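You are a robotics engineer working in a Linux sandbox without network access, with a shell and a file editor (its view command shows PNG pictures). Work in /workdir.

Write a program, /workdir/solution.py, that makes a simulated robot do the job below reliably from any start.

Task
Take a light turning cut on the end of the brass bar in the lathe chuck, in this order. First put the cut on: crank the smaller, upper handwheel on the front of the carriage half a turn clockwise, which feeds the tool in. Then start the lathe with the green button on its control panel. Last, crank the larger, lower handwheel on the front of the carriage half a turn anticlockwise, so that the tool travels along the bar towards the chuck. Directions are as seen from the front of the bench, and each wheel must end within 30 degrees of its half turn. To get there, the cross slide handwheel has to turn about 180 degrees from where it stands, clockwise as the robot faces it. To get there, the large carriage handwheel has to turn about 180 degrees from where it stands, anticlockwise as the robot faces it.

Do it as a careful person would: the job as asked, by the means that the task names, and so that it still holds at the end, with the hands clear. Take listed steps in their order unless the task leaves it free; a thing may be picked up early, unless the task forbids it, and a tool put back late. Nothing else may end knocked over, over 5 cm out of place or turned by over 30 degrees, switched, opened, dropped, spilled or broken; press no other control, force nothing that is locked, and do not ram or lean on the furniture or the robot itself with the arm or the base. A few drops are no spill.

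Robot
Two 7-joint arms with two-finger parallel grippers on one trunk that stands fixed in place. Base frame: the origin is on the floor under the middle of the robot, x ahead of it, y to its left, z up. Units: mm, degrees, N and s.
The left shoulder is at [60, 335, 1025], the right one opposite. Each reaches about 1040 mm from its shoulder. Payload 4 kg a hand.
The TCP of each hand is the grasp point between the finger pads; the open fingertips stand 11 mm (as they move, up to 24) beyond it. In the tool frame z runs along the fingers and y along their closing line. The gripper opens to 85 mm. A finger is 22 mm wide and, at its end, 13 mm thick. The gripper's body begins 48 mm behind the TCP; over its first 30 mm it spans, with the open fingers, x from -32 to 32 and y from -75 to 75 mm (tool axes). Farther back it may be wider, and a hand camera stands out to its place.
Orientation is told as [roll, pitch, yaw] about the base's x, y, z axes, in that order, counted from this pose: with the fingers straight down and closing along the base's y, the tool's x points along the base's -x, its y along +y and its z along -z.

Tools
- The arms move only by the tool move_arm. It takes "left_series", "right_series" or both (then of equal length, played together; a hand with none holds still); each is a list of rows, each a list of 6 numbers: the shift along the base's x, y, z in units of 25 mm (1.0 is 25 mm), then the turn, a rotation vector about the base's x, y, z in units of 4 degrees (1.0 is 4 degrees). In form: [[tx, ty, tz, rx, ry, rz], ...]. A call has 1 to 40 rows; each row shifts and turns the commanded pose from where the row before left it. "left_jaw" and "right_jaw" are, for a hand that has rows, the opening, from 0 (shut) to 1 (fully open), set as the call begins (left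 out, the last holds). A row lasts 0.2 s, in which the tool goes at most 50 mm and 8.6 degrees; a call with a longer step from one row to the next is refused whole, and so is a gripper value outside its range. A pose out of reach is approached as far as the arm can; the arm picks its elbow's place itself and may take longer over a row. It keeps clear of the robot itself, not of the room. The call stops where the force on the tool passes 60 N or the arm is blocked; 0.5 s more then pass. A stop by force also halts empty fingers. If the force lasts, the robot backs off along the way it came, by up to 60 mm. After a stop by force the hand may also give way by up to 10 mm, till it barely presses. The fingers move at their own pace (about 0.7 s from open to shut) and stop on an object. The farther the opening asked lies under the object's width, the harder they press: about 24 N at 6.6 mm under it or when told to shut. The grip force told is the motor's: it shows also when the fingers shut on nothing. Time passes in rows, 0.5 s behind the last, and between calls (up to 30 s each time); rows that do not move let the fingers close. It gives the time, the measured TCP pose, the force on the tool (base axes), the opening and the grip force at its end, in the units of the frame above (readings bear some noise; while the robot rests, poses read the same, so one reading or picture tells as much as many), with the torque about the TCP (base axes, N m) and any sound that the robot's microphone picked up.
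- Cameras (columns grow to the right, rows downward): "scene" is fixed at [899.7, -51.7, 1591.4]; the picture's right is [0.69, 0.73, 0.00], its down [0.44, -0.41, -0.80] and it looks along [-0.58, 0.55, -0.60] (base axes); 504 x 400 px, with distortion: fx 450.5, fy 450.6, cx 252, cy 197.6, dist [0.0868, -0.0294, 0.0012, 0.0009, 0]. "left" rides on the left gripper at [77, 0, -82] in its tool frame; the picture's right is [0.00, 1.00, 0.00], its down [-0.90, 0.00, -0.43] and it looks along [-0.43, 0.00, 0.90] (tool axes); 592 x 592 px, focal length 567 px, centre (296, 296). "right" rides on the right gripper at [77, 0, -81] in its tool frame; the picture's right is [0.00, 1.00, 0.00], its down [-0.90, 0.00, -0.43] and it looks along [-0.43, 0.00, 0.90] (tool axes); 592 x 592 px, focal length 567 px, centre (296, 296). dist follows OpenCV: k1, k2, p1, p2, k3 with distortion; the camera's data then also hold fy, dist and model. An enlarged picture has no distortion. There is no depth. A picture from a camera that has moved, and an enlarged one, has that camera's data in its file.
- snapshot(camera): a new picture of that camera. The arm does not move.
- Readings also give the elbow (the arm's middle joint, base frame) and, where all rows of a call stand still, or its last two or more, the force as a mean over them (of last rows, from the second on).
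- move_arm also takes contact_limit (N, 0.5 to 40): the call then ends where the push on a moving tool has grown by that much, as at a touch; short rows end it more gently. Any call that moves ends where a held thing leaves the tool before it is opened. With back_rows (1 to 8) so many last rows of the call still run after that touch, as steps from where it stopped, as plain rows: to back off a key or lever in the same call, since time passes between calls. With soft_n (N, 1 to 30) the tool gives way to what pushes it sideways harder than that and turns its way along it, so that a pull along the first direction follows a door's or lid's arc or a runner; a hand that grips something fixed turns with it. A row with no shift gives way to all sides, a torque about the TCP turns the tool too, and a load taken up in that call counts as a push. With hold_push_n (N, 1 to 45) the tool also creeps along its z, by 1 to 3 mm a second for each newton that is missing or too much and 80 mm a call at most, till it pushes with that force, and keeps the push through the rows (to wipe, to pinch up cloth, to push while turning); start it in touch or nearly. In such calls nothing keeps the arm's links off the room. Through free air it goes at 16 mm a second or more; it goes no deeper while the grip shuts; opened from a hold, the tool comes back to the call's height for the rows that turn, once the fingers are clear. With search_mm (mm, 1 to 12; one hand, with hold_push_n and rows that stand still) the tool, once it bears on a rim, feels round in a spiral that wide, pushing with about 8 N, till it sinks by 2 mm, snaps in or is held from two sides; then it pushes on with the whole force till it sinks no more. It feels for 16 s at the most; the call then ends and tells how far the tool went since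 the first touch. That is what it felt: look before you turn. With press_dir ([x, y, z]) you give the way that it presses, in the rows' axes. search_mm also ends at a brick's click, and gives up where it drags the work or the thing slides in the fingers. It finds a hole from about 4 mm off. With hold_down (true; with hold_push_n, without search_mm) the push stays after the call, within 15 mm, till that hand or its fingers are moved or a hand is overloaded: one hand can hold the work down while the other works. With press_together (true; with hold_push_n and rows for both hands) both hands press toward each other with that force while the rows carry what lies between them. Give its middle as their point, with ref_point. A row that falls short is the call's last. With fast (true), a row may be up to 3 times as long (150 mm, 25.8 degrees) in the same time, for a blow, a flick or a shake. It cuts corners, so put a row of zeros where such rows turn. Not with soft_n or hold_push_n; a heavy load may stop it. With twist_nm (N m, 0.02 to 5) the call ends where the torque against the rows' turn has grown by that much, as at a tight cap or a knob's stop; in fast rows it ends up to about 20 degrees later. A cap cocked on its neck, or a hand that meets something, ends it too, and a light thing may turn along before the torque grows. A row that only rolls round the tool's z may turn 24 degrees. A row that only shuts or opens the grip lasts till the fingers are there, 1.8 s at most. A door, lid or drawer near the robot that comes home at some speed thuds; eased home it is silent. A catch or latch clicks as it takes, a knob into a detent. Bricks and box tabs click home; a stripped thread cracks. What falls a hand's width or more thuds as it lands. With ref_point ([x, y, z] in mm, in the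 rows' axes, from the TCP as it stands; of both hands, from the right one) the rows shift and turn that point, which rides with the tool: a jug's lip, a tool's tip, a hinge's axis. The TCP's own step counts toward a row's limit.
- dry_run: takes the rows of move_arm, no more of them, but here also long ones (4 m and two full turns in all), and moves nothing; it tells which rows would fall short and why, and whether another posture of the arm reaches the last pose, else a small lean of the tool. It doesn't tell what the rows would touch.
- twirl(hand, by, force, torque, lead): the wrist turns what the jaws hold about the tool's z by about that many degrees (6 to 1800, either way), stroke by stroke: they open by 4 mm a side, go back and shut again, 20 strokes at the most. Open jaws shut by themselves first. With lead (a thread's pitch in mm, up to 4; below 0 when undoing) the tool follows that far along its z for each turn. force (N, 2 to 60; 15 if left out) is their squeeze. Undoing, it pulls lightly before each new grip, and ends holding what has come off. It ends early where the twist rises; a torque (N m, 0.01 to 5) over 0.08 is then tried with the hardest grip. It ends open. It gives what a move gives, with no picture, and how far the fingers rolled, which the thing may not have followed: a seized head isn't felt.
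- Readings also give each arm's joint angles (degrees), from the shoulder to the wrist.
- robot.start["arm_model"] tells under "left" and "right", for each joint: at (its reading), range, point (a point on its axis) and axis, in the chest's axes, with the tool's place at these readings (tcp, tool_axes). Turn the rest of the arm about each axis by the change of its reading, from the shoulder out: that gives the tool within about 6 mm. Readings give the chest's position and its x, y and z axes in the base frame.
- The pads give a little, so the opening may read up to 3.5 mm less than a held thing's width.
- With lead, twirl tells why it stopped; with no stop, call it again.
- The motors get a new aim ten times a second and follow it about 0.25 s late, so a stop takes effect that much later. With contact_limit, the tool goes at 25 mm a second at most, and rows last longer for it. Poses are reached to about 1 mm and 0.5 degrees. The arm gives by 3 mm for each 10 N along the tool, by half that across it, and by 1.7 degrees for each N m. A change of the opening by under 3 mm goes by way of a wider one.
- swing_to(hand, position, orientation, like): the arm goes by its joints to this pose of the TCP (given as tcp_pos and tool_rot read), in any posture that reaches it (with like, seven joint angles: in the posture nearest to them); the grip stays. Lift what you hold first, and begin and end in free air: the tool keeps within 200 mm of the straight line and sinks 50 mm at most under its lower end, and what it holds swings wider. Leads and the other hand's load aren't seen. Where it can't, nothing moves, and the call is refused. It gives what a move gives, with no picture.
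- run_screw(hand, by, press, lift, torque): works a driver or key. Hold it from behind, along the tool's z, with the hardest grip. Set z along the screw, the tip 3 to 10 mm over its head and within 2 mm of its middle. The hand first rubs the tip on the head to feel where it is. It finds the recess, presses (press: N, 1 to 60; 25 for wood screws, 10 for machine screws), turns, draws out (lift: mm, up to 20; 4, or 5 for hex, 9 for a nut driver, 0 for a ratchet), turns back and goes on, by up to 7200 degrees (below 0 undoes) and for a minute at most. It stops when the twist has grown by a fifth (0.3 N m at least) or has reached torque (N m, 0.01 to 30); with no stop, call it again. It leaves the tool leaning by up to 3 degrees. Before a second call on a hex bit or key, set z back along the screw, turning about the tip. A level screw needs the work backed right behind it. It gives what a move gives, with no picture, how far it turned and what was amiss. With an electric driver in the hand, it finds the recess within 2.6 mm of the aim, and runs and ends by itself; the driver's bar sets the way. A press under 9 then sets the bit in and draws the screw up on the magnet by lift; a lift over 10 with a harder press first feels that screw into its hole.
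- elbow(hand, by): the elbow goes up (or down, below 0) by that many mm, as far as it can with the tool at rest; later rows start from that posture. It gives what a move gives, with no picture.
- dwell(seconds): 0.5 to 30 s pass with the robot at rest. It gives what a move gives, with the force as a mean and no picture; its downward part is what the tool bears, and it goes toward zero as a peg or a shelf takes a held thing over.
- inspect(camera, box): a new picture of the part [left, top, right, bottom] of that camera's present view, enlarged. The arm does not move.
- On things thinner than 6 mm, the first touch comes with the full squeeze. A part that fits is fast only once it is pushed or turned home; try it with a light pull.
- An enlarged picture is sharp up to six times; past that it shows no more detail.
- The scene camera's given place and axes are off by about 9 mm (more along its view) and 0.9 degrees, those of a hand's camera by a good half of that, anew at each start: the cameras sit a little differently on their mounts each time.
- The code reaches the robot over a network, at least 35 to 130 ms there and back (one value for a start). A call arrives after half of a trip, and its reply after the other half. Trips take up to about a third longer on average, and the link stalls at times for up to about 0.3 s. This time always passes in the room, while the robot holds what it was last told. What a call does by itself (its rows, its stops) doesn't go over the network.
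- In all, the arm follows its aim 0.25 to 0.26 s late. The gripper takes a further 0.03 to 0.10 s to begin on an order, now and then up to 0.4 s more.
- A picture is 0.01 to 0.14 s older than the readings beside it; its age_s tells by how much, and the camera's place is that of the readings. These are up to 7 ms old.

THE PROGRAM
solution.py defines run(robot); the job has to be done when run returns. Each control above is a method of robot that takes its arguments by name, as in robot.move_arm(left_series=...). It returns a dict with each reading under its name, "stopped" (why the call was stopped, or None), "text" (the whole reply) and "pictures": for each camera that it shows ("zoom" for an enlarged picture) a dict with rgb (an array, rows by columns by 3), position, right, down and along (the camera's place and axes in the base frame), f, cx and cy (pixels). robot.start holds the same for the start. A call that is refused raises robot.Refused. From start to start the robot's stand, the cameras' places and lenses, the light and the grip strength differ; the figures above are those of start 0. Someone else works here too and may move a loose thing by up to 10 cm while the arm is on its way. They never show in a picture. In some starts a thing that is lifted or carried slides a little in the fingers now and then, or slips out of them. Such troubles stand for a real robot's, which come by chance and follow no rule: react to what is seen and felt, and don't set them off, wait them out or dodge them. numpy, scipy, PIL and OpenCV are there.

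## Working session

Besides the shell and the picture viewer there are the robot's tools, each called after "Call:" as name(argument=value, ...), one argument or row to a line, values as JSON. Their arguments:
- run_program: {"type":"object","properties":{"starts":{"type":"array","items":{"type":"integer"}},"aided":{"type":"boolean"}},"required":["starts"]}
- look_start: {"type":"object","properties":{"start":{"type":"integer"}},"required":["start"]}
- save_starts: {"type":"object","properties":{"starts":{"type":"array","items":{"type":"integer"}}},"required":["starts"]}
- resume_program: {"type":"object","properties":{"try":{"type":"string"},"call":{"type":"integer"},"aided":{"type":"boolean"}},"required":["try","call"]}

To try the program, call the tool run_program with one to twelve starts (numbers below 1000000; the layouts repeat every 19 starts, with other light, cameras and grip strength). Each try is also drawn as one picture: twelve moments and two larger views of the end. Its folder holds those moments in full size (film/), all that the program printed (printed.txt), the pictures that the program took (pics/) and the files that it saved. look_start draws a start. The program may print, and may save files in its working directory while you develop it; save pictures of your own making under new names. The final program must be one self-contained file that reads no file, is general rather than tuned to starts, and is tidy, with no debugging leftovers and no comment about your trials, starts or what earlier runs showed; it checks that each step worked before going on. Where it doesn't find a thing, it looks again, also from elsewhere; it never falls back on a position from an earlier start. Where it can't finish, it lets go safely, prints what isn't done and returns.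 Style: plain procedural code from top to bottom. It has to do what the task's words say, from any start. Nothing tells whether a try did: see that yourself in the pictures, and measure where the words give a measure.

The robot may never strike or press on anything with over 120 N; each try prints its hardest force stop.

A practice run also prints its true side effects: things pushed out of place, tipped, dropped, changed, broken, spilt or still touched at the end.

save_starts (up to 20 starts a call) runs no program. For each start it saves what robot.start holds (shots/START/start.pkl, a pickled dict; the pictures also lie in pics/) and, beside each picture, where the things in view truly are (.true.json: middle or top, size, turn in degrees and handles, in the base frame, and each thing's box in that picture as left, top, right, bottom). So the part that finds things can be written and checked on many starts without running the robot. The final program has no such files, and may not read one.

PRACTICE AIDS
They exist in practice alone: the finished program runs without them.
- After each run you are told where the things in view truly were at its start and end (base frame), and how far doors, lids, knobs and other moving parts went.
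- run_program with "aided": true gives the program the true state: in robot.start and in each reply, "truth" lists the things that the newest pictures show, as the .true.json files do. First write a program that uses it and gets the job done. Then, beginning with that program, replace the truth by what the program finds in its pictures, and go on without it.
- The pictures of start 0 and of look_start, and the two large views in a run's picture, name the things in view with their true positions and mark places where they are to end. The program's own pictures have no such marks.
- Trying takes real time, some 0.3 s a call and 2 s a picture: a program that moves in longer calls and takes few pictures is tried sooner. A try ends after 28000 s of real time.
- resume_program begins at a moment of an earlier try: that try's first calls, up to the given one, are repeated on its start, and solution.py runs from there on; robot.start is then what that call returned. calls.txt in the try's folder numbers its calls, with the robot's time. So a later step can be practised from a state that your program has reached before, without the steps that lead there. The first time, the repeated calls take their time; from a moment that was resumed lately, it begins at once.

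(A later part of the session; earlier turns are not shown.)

View /workdir/runs/016_start127/film.png

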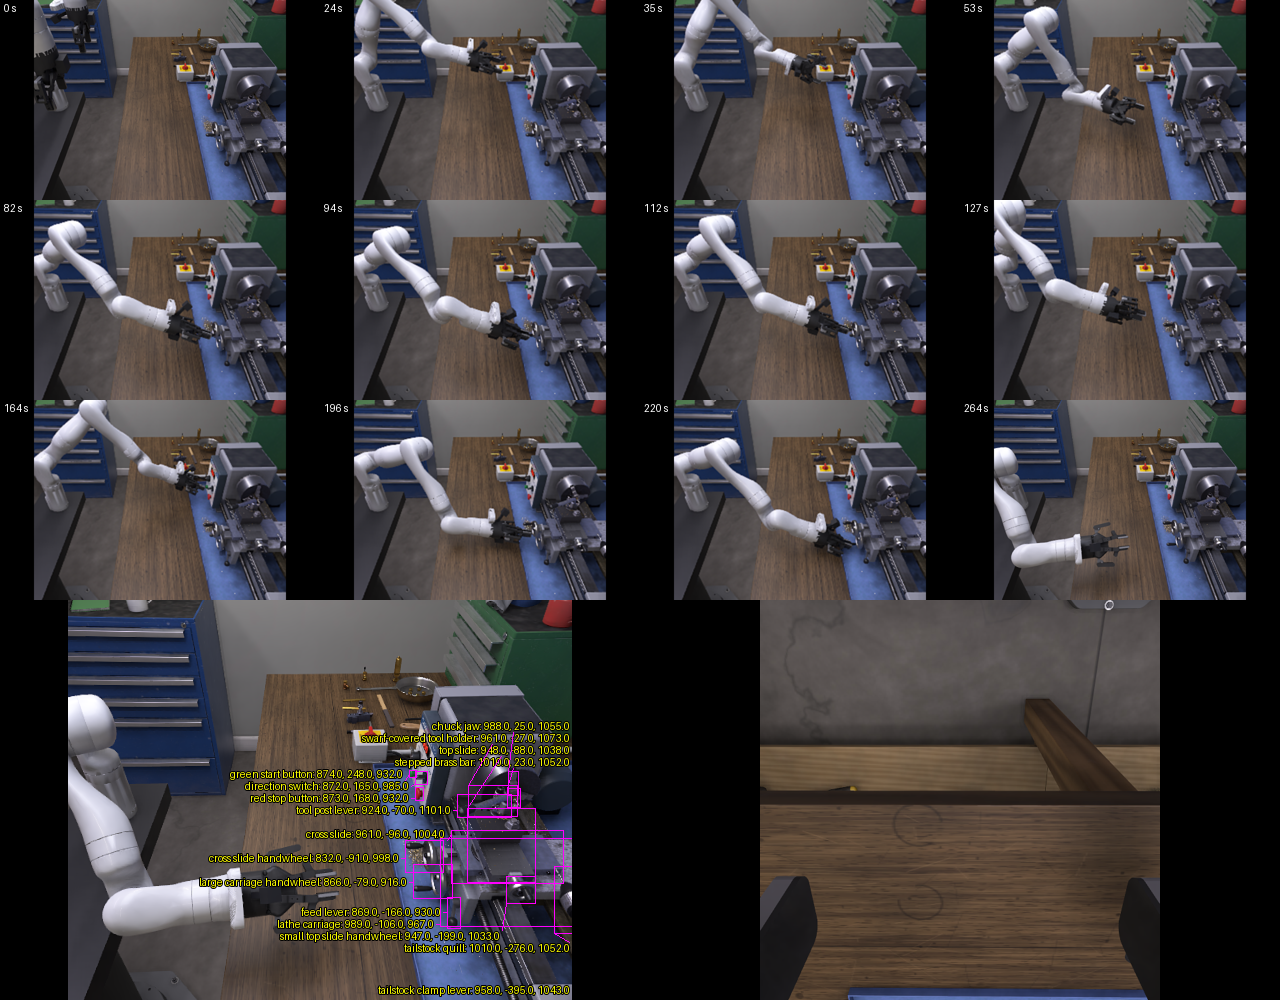

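```bash
cd /workdir && for s in 123 125 127; do echo == $s; ls runs/016_start$s runs/016_start$s/pics | tr '\n' ' '; echo; done; grep -n "def .*\(start\|display\|button\|running\)" solution.py
```

```text
== 123
runs/016_start123: calls.txt film film.png pics printed.txt solution.py  runs/016_start123/pics: 000_left.json 000_left.png 000_right.json 000_right.png 000_scene.json 000_scene.png 005_left.json 005_left.png 009_left.json 009_left.png 013_left.json 013_left.png 017_left.json 017_left.png 021_left.json 021_left.png 025_left.json 025_left.png 029_left.json 029_left.png 033_left.json 033_left.png 037_left.json 037_left.png 040_left.json 040_left.png 084_left.json 084_left.png 088_left.json 088_left.png 091_left.json 091_left.png 101_left.json 101_left.png 141_left.json 141_left.png 144_left.json 144_left.png 148_left.json 148_left.png 
== 125
runs/016_start125: calls.txt film film.png pics printed.txt solution.py  runs/016_start125/pics: 000_left.json 000_left.png 000_right.json 000_right.png 000_scene.json 000_scene.png 005_left.json 005_left.png 009_left.json 009_left.png 013_left.json 013_left.png 017_left.json 017_left.png 021_left.json 021_left.png 025_left.json 025_left.png 029_left.json 029_left.png 033_left.json 033_left.png 037_left.json 037_left.png 040_left.json 040_left.png 082_left.json 082_left.png 085_left.json 085_left.png 089_left.json 089_left.png 099_left.json 099_left.png 139_left.json 139_left.png 142_left.json 142_left.png 145_left.json 145_left.png 
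== 127
runs/016_start127: calls.txt film film.png pics printed.txt solution.py  runs/016_start127/pics: 000_left.json 000_left.png 000_right.json 000_right.png 000_scene.json 000_scene.png 005_left.json 005_left.png 009_left.json 009_left.png 013_left.json 013_left.png 017_left.json 017_left.png 021_left.json 021_left.png 025_left.json 025_left.png 029_left.json 029_left.png 033_left.json 033_left.png 037_left.json 037_left.png 040_left.json 040_left.png 083_left.json 083_left.png 087_left.json 087_left.png 090_left.json 090_left.png 100_left.json 100_left.png 140_left.json 140_left.png 143_left.json 143_left.png 146_left.json 146_left.png 
765:def is_running(arm, lathe):
775:def start_lathe(arm, lathe):
```

```bash
cd /workdir && python - <<'E'
from PIL import Image
sets={123:('091','101'),125:('089','099'),127:('090','100')}
W=Image.new('RGB',(3*440,2*440))
for i,(s,(a,b)) in enumerate(sets.items()):
    for j,n in enumerate((a,b)):
        W.paste(Image.open(f'runs/016_start{s}/pics/{n}_left.png').convert('RGB').resize((440,440)),(i*440,j*440))
W.save('/tmp/panel_check.png')
E
cmp solution.py runs/016_start127/solution.py && echo same; sed -n 760,811p solution.py
```

```text
same
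    if follow(arm, [near[way], clear[way]], step=15):
        raise RuntimeError("the hand could not be drawn clear")
    return clicked


def is_running(arm, lathe):
    """Whether the display shows a speed; None if it cannot be read from anywhere."""
    for viewpoint in DISPLAY_VIEWS:
        for view in look_calibrated(arm, lathe, DISPLAY, [viewpoint]):
            running = shows_speed(view)
            if running is not None:
                return running
    return None


def start_lathe(arm, lathe):
    """Press the green button, more firmly if need be, until the lathe runs."""
    for force in (15, 20, 25):
        clicked = press_green(arm, lathe, force)
        running = is_running(arm, lathe)
        if running or (running is None and clicked):
            print("The lathe is running." if running else "The green button has clicked in.")
            return
    raise RuntimeError("the lathe did not start")


# ---------------------------------------------------------------- the job

def run(robot):
    to_do = ["putting the cut on", "starting the lathe", "feeding the carriage"]
    arm = None
    try:
        arm, lathe = find_lathe(robot, [make_arm(robot, "left"), make_arm(robot, "right")])
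        station = find_carriage(arm, lathe)
        first = measure_wheels(arm, lathe, station)

        wheels = crank_to(arm, lathe, station, first, "upper", first, -HALF_TURN)
        to_do.remove("putting the cut on")
        start_lathe(arm, lathe)
        to_do.remove("starting the lathe")
        wheels = crank_to(arm, lathe, station, wheels, "lower", first, HALF_TURN, CARRIAGE_FEED)
        to_do.remove("feeding the carriage")

        if abs(still_to_turn(wheels["upper"], first["upper"], -HALF_TURN)) > 2 * GOOD_ENOUGH:
            to_do.append("keeping the cut on")
            raise RuntimeError("the upper wheel has moved again")
        print("The cut is taken.")
    except (RuntimeError, robot.Refused) as trouble:
        print(f"Stopped because {trouble}. Not done: {', '.join(to_do)}.")
    if arm is not None:
        set_opening(arm, LOOSE)
        follow(arm, [(arm.place - 60 * arm.axes[:, 2], arm.axes)])
```

View /tmp/panel_check.png

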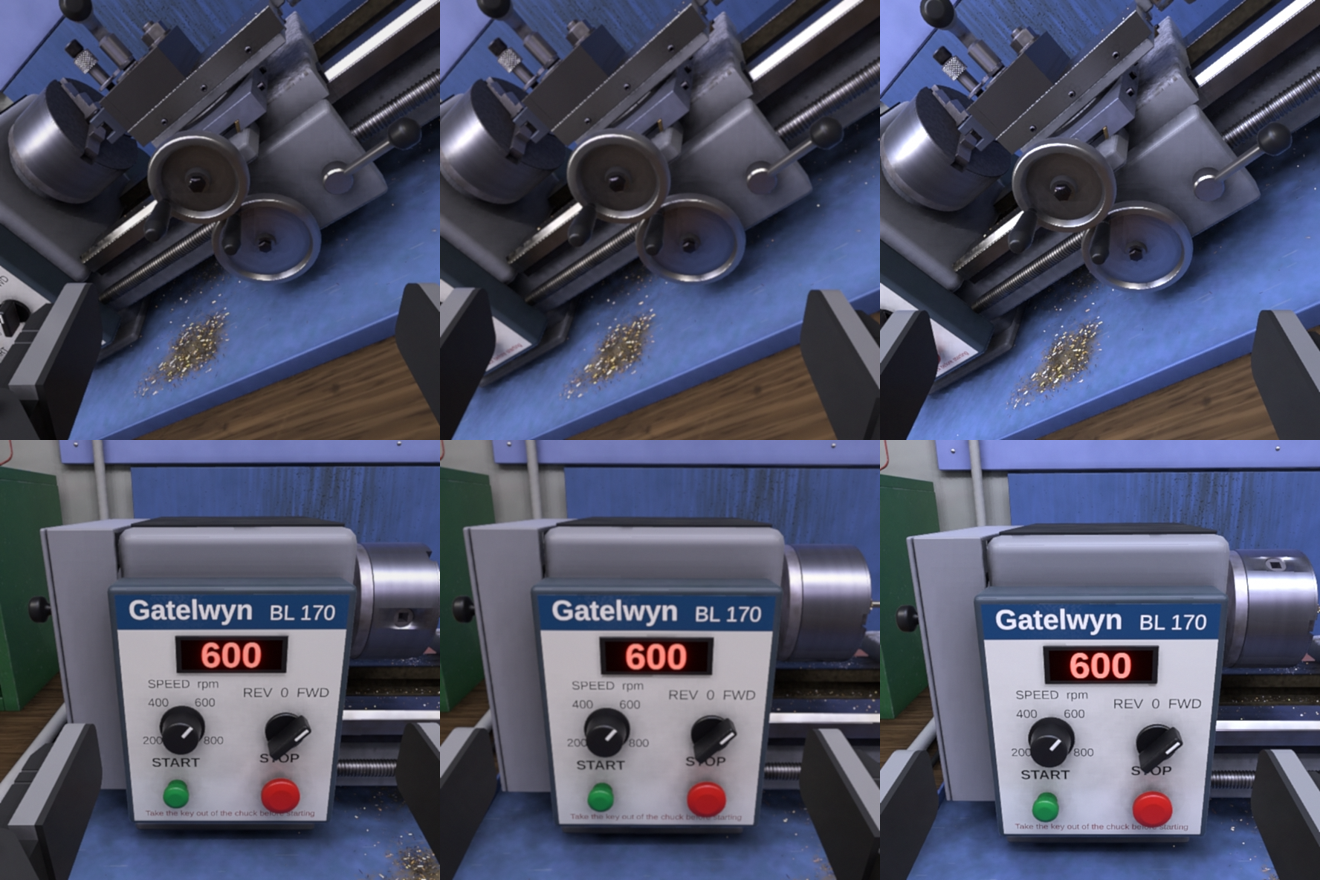

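Call:
run_program(
  starts=[128,129,130,131,132],
)

```text
start 128: the program ran to its end; ended at 284 s after 122 calls; force stops 0; side effects: none; picture: runs/017_start128/film.png
truly, at the start (base frame, mm): cross slide handwheel middle [732.0, -104.0, 998.0], turned to 0.0 degrees (shut 0.0, open 360.0); green start button middle [774.0, 248.0, 932.0], slid to -0.0 (shut 0.0, open 5.0); large carriage handwheel middle [766.0, -89.0, 920.0], turned to 90.0 degrees (shut 0.0, open 360.0); stepped brass bar middle [910.0, 23.0, 1052.0], turned 0.0 degrees
truly, at the end (base frame, mm): cross slide handwheel middle [732.0, -91.0, 998.0], turned to 178.1 degrees (shut 0.0, open 360.0); green start button middle [774.0, 248.0, 932.0], slid to -0.0 (shut 0.0, open 5.0); large carriage handwheel middle [766.0, -79.0, 916.0], turned to -88.7 degrees (shut 0.0, open 360.0); stepped brass bar middle [910.0, 23.0, 1052.0], turned 0.0 degrees; feed lever middle [769.0, -167.0, 930.0], turned to 0.1 degrees (shut 0.0, open 50.0); small top slide handwheel middle [847.0, -200.0, 1033.0], turned to -0.0 degrees (shut 0.0, open 360.0); tool post lever middle [824.0, -70.0, 1101.0], turned to 0.0 degrees (shut 0.0, open 90.0); top slide middle [848.0, -88.0, 1038.0], slid to 0.0 (shut -8.0, open 30.0); cross slide middle [861.0, -96.0, 1004.0], slid to 1.0 (shut -20.0, open 12.0); swarf-covered tool holder middle [861.0, -27.0, 1073.0], turned -90.0 degrees; lathe carriage middle [889.0, -106.0, 967.0], slid to -4.9 (shut -24.0, open 130.0); tailstock quill middle [910.0, -276.0, 1052.0], slid to 0.0 (shut 0.0, open 36.0); direction switch middle [772.0, 165.0, 985.0], turned to 45.0 degrees (shut -45.0, open 45.0); tailstock clamp lever middle [858.0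, -395.0, 1043.0], turned to 0.0 degrees (shut 0.0, open 60.0); chuck jaw middle [889.0, 25.0, 1061.0], slid to 0.0 (shut -1.0, open 9.0); red stop button middle [773.0, 168.0, 932.0], slid to -0.0 (shut 0.0, open 5.0)
truly, parts that move: cross slide handwheel turns from 0 (shut) to 360 (open) degrees: 0 at the start, 0 to 178.5 on the way, 178.1 at the end; green start button slides from 0 (shut) to 5 (open) mm: -0 at the start, -0 to 4.4 on the way, -0 at the end; large carriage handwheel turns from 0 (shut) to 360 (open) degrees: 90 at the start, -88.7 to 90 on the way, -88.7 at the end; direction switch turns from -45 (shut) to 45 (open) degrees: 45 at the start, 45 to 45 on the way, 45 at the end; speed dial turns from -120 (shut) to 120 (open) degrees: 40 at the start, 40 to 40 on the way, 40 at the end; red stop button slides from 0 (shut) to 5 (open) mm: -0 at the start, -0 to -0 on the way, -0 at the end; red isolator switch turns from 0 (shut) to 90 (open) degrees: 90 at the start, 90 to 90 on the way, 90 at the end; chuck jaw slides from -1 (shut) to 9 (open) mm: 0 at the start, 0 to 0 on the way, 0 at the end
The upper wheel has turned 179 degrees.
The lathe is running.
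The lower wheel has turned 179 degrees.
The cut is taken.

start 129: the program ran to its end; ended at 272 s after 123 calls; force stops 0; side effects: none; picture: runs/017_start129/film.png
truly, at the start (base frame, mm): cross slide handwheel middle [832.0, -104.0, 998.0], turned to 0.0 degrees (shut 0.0, open 360.0); green start button middle [874.0, 248.0, 932.0], slid to -0.0 (shut 0.0, open 5.0); large carriage handwheel middle [866.0, -89.0, 920.0], turned to 90.0 degrees (shut 0.0, open 360.0); stepped brass bar middle [1010.0, 23.0, 1052.0], turned 0.0 degrees
truly, at the end (base frame, mm): cross slide handwheel middle [832.0, -91.0, 998.0], turned to 184.7 degrees (shut 0.0, open 360.0); green start button middle [874.0, 248.0, 932.0], slid to -0.0 (shut 0.0, open 5.0); large carriage handwheel middle [866.0, -79.0, 916.0], turned to -89.8 degrees (shut 0.0, open 360.0); stepped brass bar middle [1010.0, 23.0, 1052.0], turned 180.0 degrees; feed lever middle [869.0, -167.0, 930.0], turned to 0.1 degrees (shut 0.0, open 50.0); small top slide handwheel middle [947.0, -200.0, 1033.0], turned to -0.0 degrees (shut 0.0, open 360.0); tool post lever middle [924.0, -70.0, 1101.0], turned to 0.0 degrees (shut 0.0, open 90.0); top slide middle [948.0, -88.0, 1038.0], slid to 0.0 (shut -8.0, open 30.0); cross slide middle [962.0, -96.0, 1004.0], slid to 1.0 (shut -20.0, open 12.0); swarf-covered tool holder middle [961.0, -27.0, 1073.0], turned -90.0 degrees; lathe carriage middle [989.0, -106.0, 967.0], slid to -5.0 (shut -24.0, open 130.0); tailstock quill middle [1010.0, -276.0, 1052.0], slid to 0.0 (shut 0.0, open 36.0); chuck jaw middle [987.0, 25.0, 1053.0], slid to 0.0 (shut -1.0, open 9.0); direction switch middle [872.0, 165.0, 985.0], turned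 to 45.0 degrees (shut -45.0, open 45.0); red stop button middle [873.0, 168.0, 932.0], slid to -0.0 (shut 0.0, open 5.0); chuck screw middle [988.0, 57.0, 1095.0], turned to 0.0 degrees (shut -130.0, open 1800.0)
truly, parts that move: cross slide handwheel turns from 0 (shut) to 360 (open) degrees: 0 at the start, 0 to 185 on the way, 184.7 at the end; green start button slides from 0 (shut) to 5 (open) mm: -0 at the start, -0 to 4.7 on the way, -0 at the end; large carriage handwheel turns from 0 (shut) to 360 (open) degrees: 90 at the start, -89.8 to 90 on the way, -89.8 at the end; speed dial turns from -120 (shut) to 120 (open) degrees: 40 at the start, 40 to 40 on the way, 40 at the end; direction switch turns from -45 (shut) to 45 (open) degrees: 45 at the start, 45 to 45 on the way, 45 at the end; red stop button slides from 0 (shut) to 5 (open) mm: -0 at the start, -0 to -0 on the way, -0 at the end; red isolator switch turns from 0 (shut) to 90 (open) degrees: 90 at the start, 90 to 90 on the way, 90 at the end; lathe chuck turns from 0 (shut) to 360 (open) degrees: -0 at the start, -0 to 268732 on the way, 268732 at the end
The upper wheel has turned 187 degrees.
The lathe is running.
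The lower wheel has turned 180 degrees.
The cut is taken.

start 130: the program ran to its end; ended at 289 s after 124 calls; force stops 0; side effects: none; picture: runs/017_start130/film.png
truly, at the start (base frame, mm): cross slide handwheel middle [732.0, -104.0, 998.0], turned to 0.0 degrees (shut 0.0, open 360.0); green start button middle [774.0, 248.0, 932.0], slid to -0.0 (shut 0.0, open 5.0); large carriage handwheel middle [766.0, -89.0, 920.0], turned to 90.0 degrees (shut 0.0, open 360.0); stepped brass bar middle [910.0, 23.0, 1052.0], turned 0.0 degrees
truly, at the end (base frame, mm): cross slide handwheel middle [732.0, -91.0, 998.0], turned to 181.3 degrees (shut 0.0, open 360.0); green start button middle [774.0, 248.0, 932.0], slid to -0.0 (shut 0.0, open 5.0); large carriage handwheel middle [766.0, -79.0, 916.0], turned to -88.5 degrees (shut 0.0, open 360.0); stepped brass bar middle [910.0, 23.0, 1052.0], turned -180.0 degrees; feed lever middle [769.0, -167.0, 930.0], turned to 0.1 degrees (shut 0.0, open 50.0); small top slide handwheel middle [847.0, -200.0, 1033.0], turned to -0.0 degrees (shut 0.0, open 360.0); tool post lever middle [824.0, -70.0, 1101.0], turned to 0.0 degrees (shut 0.0, open 90.0); top slide middle [848.0, -88.0, 1038.0], slid to 0.0 (shut -8.0, open 30.0); cross slide middle [861.0, -96.0, 1004.0], slid to 1.0 (shut -20.0, open 12.0); swarf-covered tool holder middle [861.0, -27.0, 1073.0], turned -90.0 degrees; lathe carriage middle [889.0, -106.0, 967.0], slid to -4.9 (shut -24.0, open 130.0); tailstock quill middle [910.0, -276.0, 1052.0], slid to 0.0 (shut 0.0, open 36.0); direction switch middle [772.0, 165.0, 985.0], turned to 45.0 degrees (shut -45.0, open 45.0); chuck jaw middle [894.0, 25.0, 1036.0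], slid to 0.0 (shut -1.0, open 9.0); red stop button middle [773.0, 168.0, 932.0], slid to -0.0 (shut 0.0, open 5.0); chuck jaw middle [904.0, 25.0, 1074.0], slid to 0.0 (shut -1.0, open 9.0)
truly, parts that move: cross slide handwheel turns from 0 (shut) to 360 (open) degrees: 0 at the start, -0.1 to 181.6 on the way, 181.3 at the end; green start button slides from 0 (shut) to 5 (open) mm: -0 at the start, -0 to 4.1 on the way, -0 at the end; large carriage handwheel turns from 0 (shut) to 360 (open) degrees: 90 at the start, -88.5 to 90.3 on the way, -88.5 at the end; speed dial turns from -120 (shut) to 120 (open) degrees: 40 at the start, 40 to 40 on the way, 40 at the end; direction switch turns from -45 (shut) to 45 (open) degrees: 45 at the start, 45 to 45 on the way, 45 at the end; red stop button slides from 0 (shut) to 5 (open) mm: -0 at the start, -0 to -0 on the way, -0 at the end; red isolator switch turns from 0 (shut) to 90 (open) degrees: 90 at the start, 90 to 90 on the way, 90 at the end; chuck jaw slides from -1 (shut) to 9 (open) mm: 0 at the start, 0 to 0 on the way, 0 at the end
The upper wheel has turned 183 degrees.
The lathe is running.
The lower wheel has turned 179 degrees.
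The cut is taken.

start 131: the program ran to its end; ended at 283 s after 126 calls; force stops 0; side effects: none; picture: runs/017_start131/film.png
truly, at the start (base frame, mm): cross slide handwheel middle [832.0, -104.0, 998.0], turned to 0.0 degrees (shut 0.0, open 360.0); green start button middle [874.0, 248.0, 932.0], slid to -0.0 (shut 0.0, open 5.0); large carriage handwheel middle [866.0, -89.0, 920.0], turned to 90.0 degrees (shut 0.0, open 360.0); stepped brass bar middle [1010.0, 23.0, 1052.0], turned 0.0 degrees
truly, at the end (base frame, mm): cross slide handwheel middle [832.0, -91.0, 998.0], turned to 181.6 degrees (shut 0.0, open 360.0); green start button middle [874.0, 248.0, 932.0], slid to -0.0 (shut 0.0, open 5.0); large carriage handwheel middle [866.0, -79.0, 916.0], turned to -87.2 degrees (shut 0.0, open 360.0); stepped brass bar middle [1010.0, 23.0, 1052.0], turned 180.0 degrees; feed lever middle [869.0, -167.0, 930.0], turned to 0.1 degrees (shut 0.0, open 50.0); small top slide handwheel middle [947.0, -200.0, 1033.0], turned to 0.0 degrees (shut 0.0, open 360.0); tool post lever middle [924.0, -70.0, 1101.0], turned to 0.0 degrees (shut 0.0, open 90.0); top slide middle [948.0, -89.0, 1038.0], slid to -0.0 (shut -8.0, open 30.0); cross slide middle [961.0, -96.0, 1004.0], slid to 1.0 (shut -20.0, open 12.0); swarf-covered tool holder middle [961.0, -27.0, 1073.0], turned -90.0 degrees; lathe carriage middle [989.0, -106.0, 967.0], slid to -4.8 (shut -24.0, open 130.0); tailstock quill middle [1010.0, -276.0, 1052.0], slid to 0.0 (shut 0.0, open 36.0); direction switch middle [872.0, 165.0, 985.0], turned to 45.0 degrees (shut -45.0, open 45.0); red stop button middle [873.0, 168.0, 932.0], slid to -0.0 (shut 0.0, open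 5.0); chuck jaw middle [995.0, 25.0, 1069.0], slid to 0.0 (shut -1.0, open 9.0); chuck jaw middle [1002.0, 25.0, 1031.0], slid to 0.0 (shut -1.0, open 9.0)
truly, parts that move: cross slide handwheel turns from 0 (shut) to 360 (open) degrees: 0 at the start, 0 to 181.9 on the way, 181.6 at the end; green start button slides from 0 (shut) to 5 (open) mm: -0 at the start, -0 to 4.6 on the way, -0 at the end; large carriage handwheel turns from 0 (shut) to 360 (open) degrees: 90 at the start, -87.2 to 90.3 on the way, -87.2 at the end; speed dial turns from -120 (shut) to 120 (open) degrees: 40 at the start, 40 to 40 on the way, 40 at the end; direction switch turns from -45 (shut) to 45 (open) degrees: 45 at the start, 45 to 45 on the way, 45 at the end; red stop button slides from 0 (shut) to 5 (open) mm: -0 at the start, -0 to -0 on the way, -0 at the end; red isolator switch turns from 0 (shut) to 90 (open) degrees: 90 at the start, 90 to 90 on the way, 90 at the end; chuck jaw slides from -1 (shut) to 9 (open) mm: 0 at the start, 0 to 0 on the way, 0 at the end
The upper wheel has turned 183 degrees.
The lathe is running.
The lower wheel has turned 177 degrees.
The cut is taken.

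start 132: the program ran to its end; ended at 284 s after 120 calls; force stops 0; side effects: none; picture: runs/017_start132/film.png
truly, at the start (base frame, mm): cross slide handwheel middle [732.0, -104.0, 998.0], turned to 0.0 degrees (shut 0.0, open 360.0); green start button middle [774.0, 248.0, 932.0], slid to -0.0 (shut 0.0, open 5.0); large carriage handwheel middle [766.0, -89.0, 920.0], turned to 90.0 degrees (shut 0.0, open 360.0); stepped brass bar middle [910.0, 23.0, 1052.0], turned 0.0 degrees
truly, at the end (base frame, mm): cross slide handwheel middle [732.0, -90.0, 998.0], turned to 186.3 degrees (shut 0.0, open 360.0); green start button middle [774.0, 248.0, 932.0], slid to -0.0 (shut 0.0, open 5.0); large carriage handwheel middle [766.0, -79.0, 916.0], turned to -92.5 degrees (shut 0.0, open 360.0); stepped brass bar middle [910.0, 23.0, 1052.0], turned 180.0 degrees; feed lever middle [769.0, -166.0, 930.0], turned to 0.1 degrees (shut 0.0, open 50.0); small top slide handwheel middle [847.0, -199.0, 1033.0], turned to -0.0 degrees (shut 0.0, open 360.0); tool post lever middle [824.0, -70.0, 1101.0], turned to 0.0 degrees (shut 0.0, open 90.0); top slide middle [848.0, -88.0, 1038.0], slid to 0.0 (shut -8.0, open 30.0); cross slide middle [862.0, -96.0, 1004.0], slid to 1.0 (shut -20.0, open 12.0); swarf-covered tool holder middle [861.0, -27.0, 1073.0], turned -90.0 degrees; lathe carriage middle [889.0, -106.0, 967.0], slid to -5.1 (shut -24.0, open 130.0); tailstock quill middle [910.0, -276.0, 1052.0], slid to 0.0 (shut 0.0, open 36.0); direction switch middle [772.0, 165.0, 985.0], turned to 45.0 degrees (shut -45.0, open 45.0); chuck jaw middle [890.0, 25.0, 1042.0], slid to 0.0 (shut -1.0, open 9.0); chuck screw middle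 [870.0, 57.0, 1079.0], turned to 0.0 degrees (shut -130.0, open 1800.0); red stop button middle [773.0, 168.0, 932.0], slid to -0.0 (shut 0.0, open 5.0)
truly, parts that move: cross slide handwheel turns from 0 (shut) to 360 (open) degrees: 0 at the start, 0 to 186.6 on the way, 186.3 at the end; green start button slides from 0 (shut) to 5 (open) mm: -0 at the start, -0 to 4.5 on the way, -0 at the end; large carriage handwheel turns from 0 (shut) to 360 (open) degrees: 90 at the start, -92.5 to 90.8 on the way, -92.5 at the end; speed dial turns from -120 (shut) to 120 (open) degrees: 40 at the start, 40 to 40 on the way, 40 at the end; direction switch turns from -45 (shut) to 45 (open) degrees: 45 at the start, 45 to 45 on the way, 45 at the end; red stop button slides from 0 (shut) to 5 (open) mm: -0 at the start, -0 to -0 on the way, -0 at the end; red isolator switch turns from 0 (shut) to 90 (open) degrees: 90 at the start, 90 to 90 on the way, 90 at the end; lathe chuck turns from 0 (shut) to 360 (open) degrees: -0 at the start, -0 to 272469 on the way, 272469 at the end
The upper wheel has turned 188 degrees.
The lathe is running.
The lower wheel has turned 182 degrees.
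The cut is taken.
```

```bash
cd /workdir && python - <<'E'
from PIL import Image
import glob
W=Image.new('RGB',(5*260,260))
for i,s in enumerate(range(128,133)):
    f=sorted(glob.glob(f'runs/017_start{s}/pics/*_left.png'))
    c=[p for p in f if 92<=int(p.split('/')[-1][:3])<=115]
    print(s,[p.split('/')[-1] for p in c])
    W.paste(Image.open(c[-1]).convert('RGB').resize((260,260)),(i*260,0))
W.save('/tmp/panel_check2.png')
E
md5sum solution.py; grep -n "open(\|pickle\|truth\|DEV" solution.py
```

```text
128 ['101_left.png']
129 ['092_left.png', '102_left.png']
130 ['094_left.png', '104_left.png']
131 ['092_left.png', '102_left.png']
132 ['101_left.png']
4f874812a28758fd6713f0682821f136  solution.py
```

View /tmp/panel_check2.png

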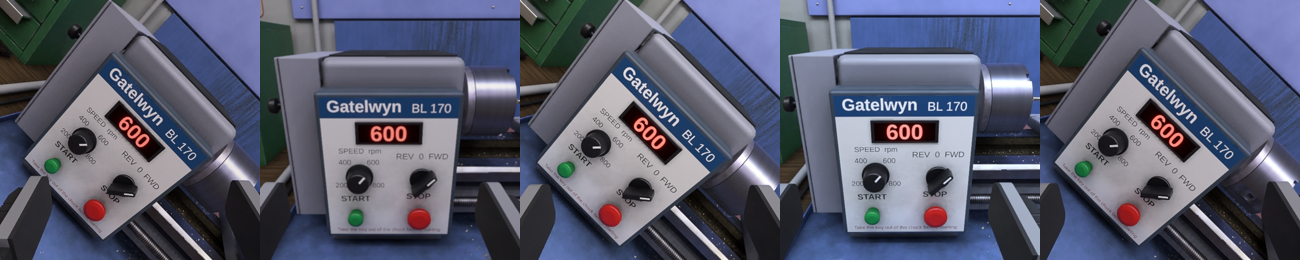

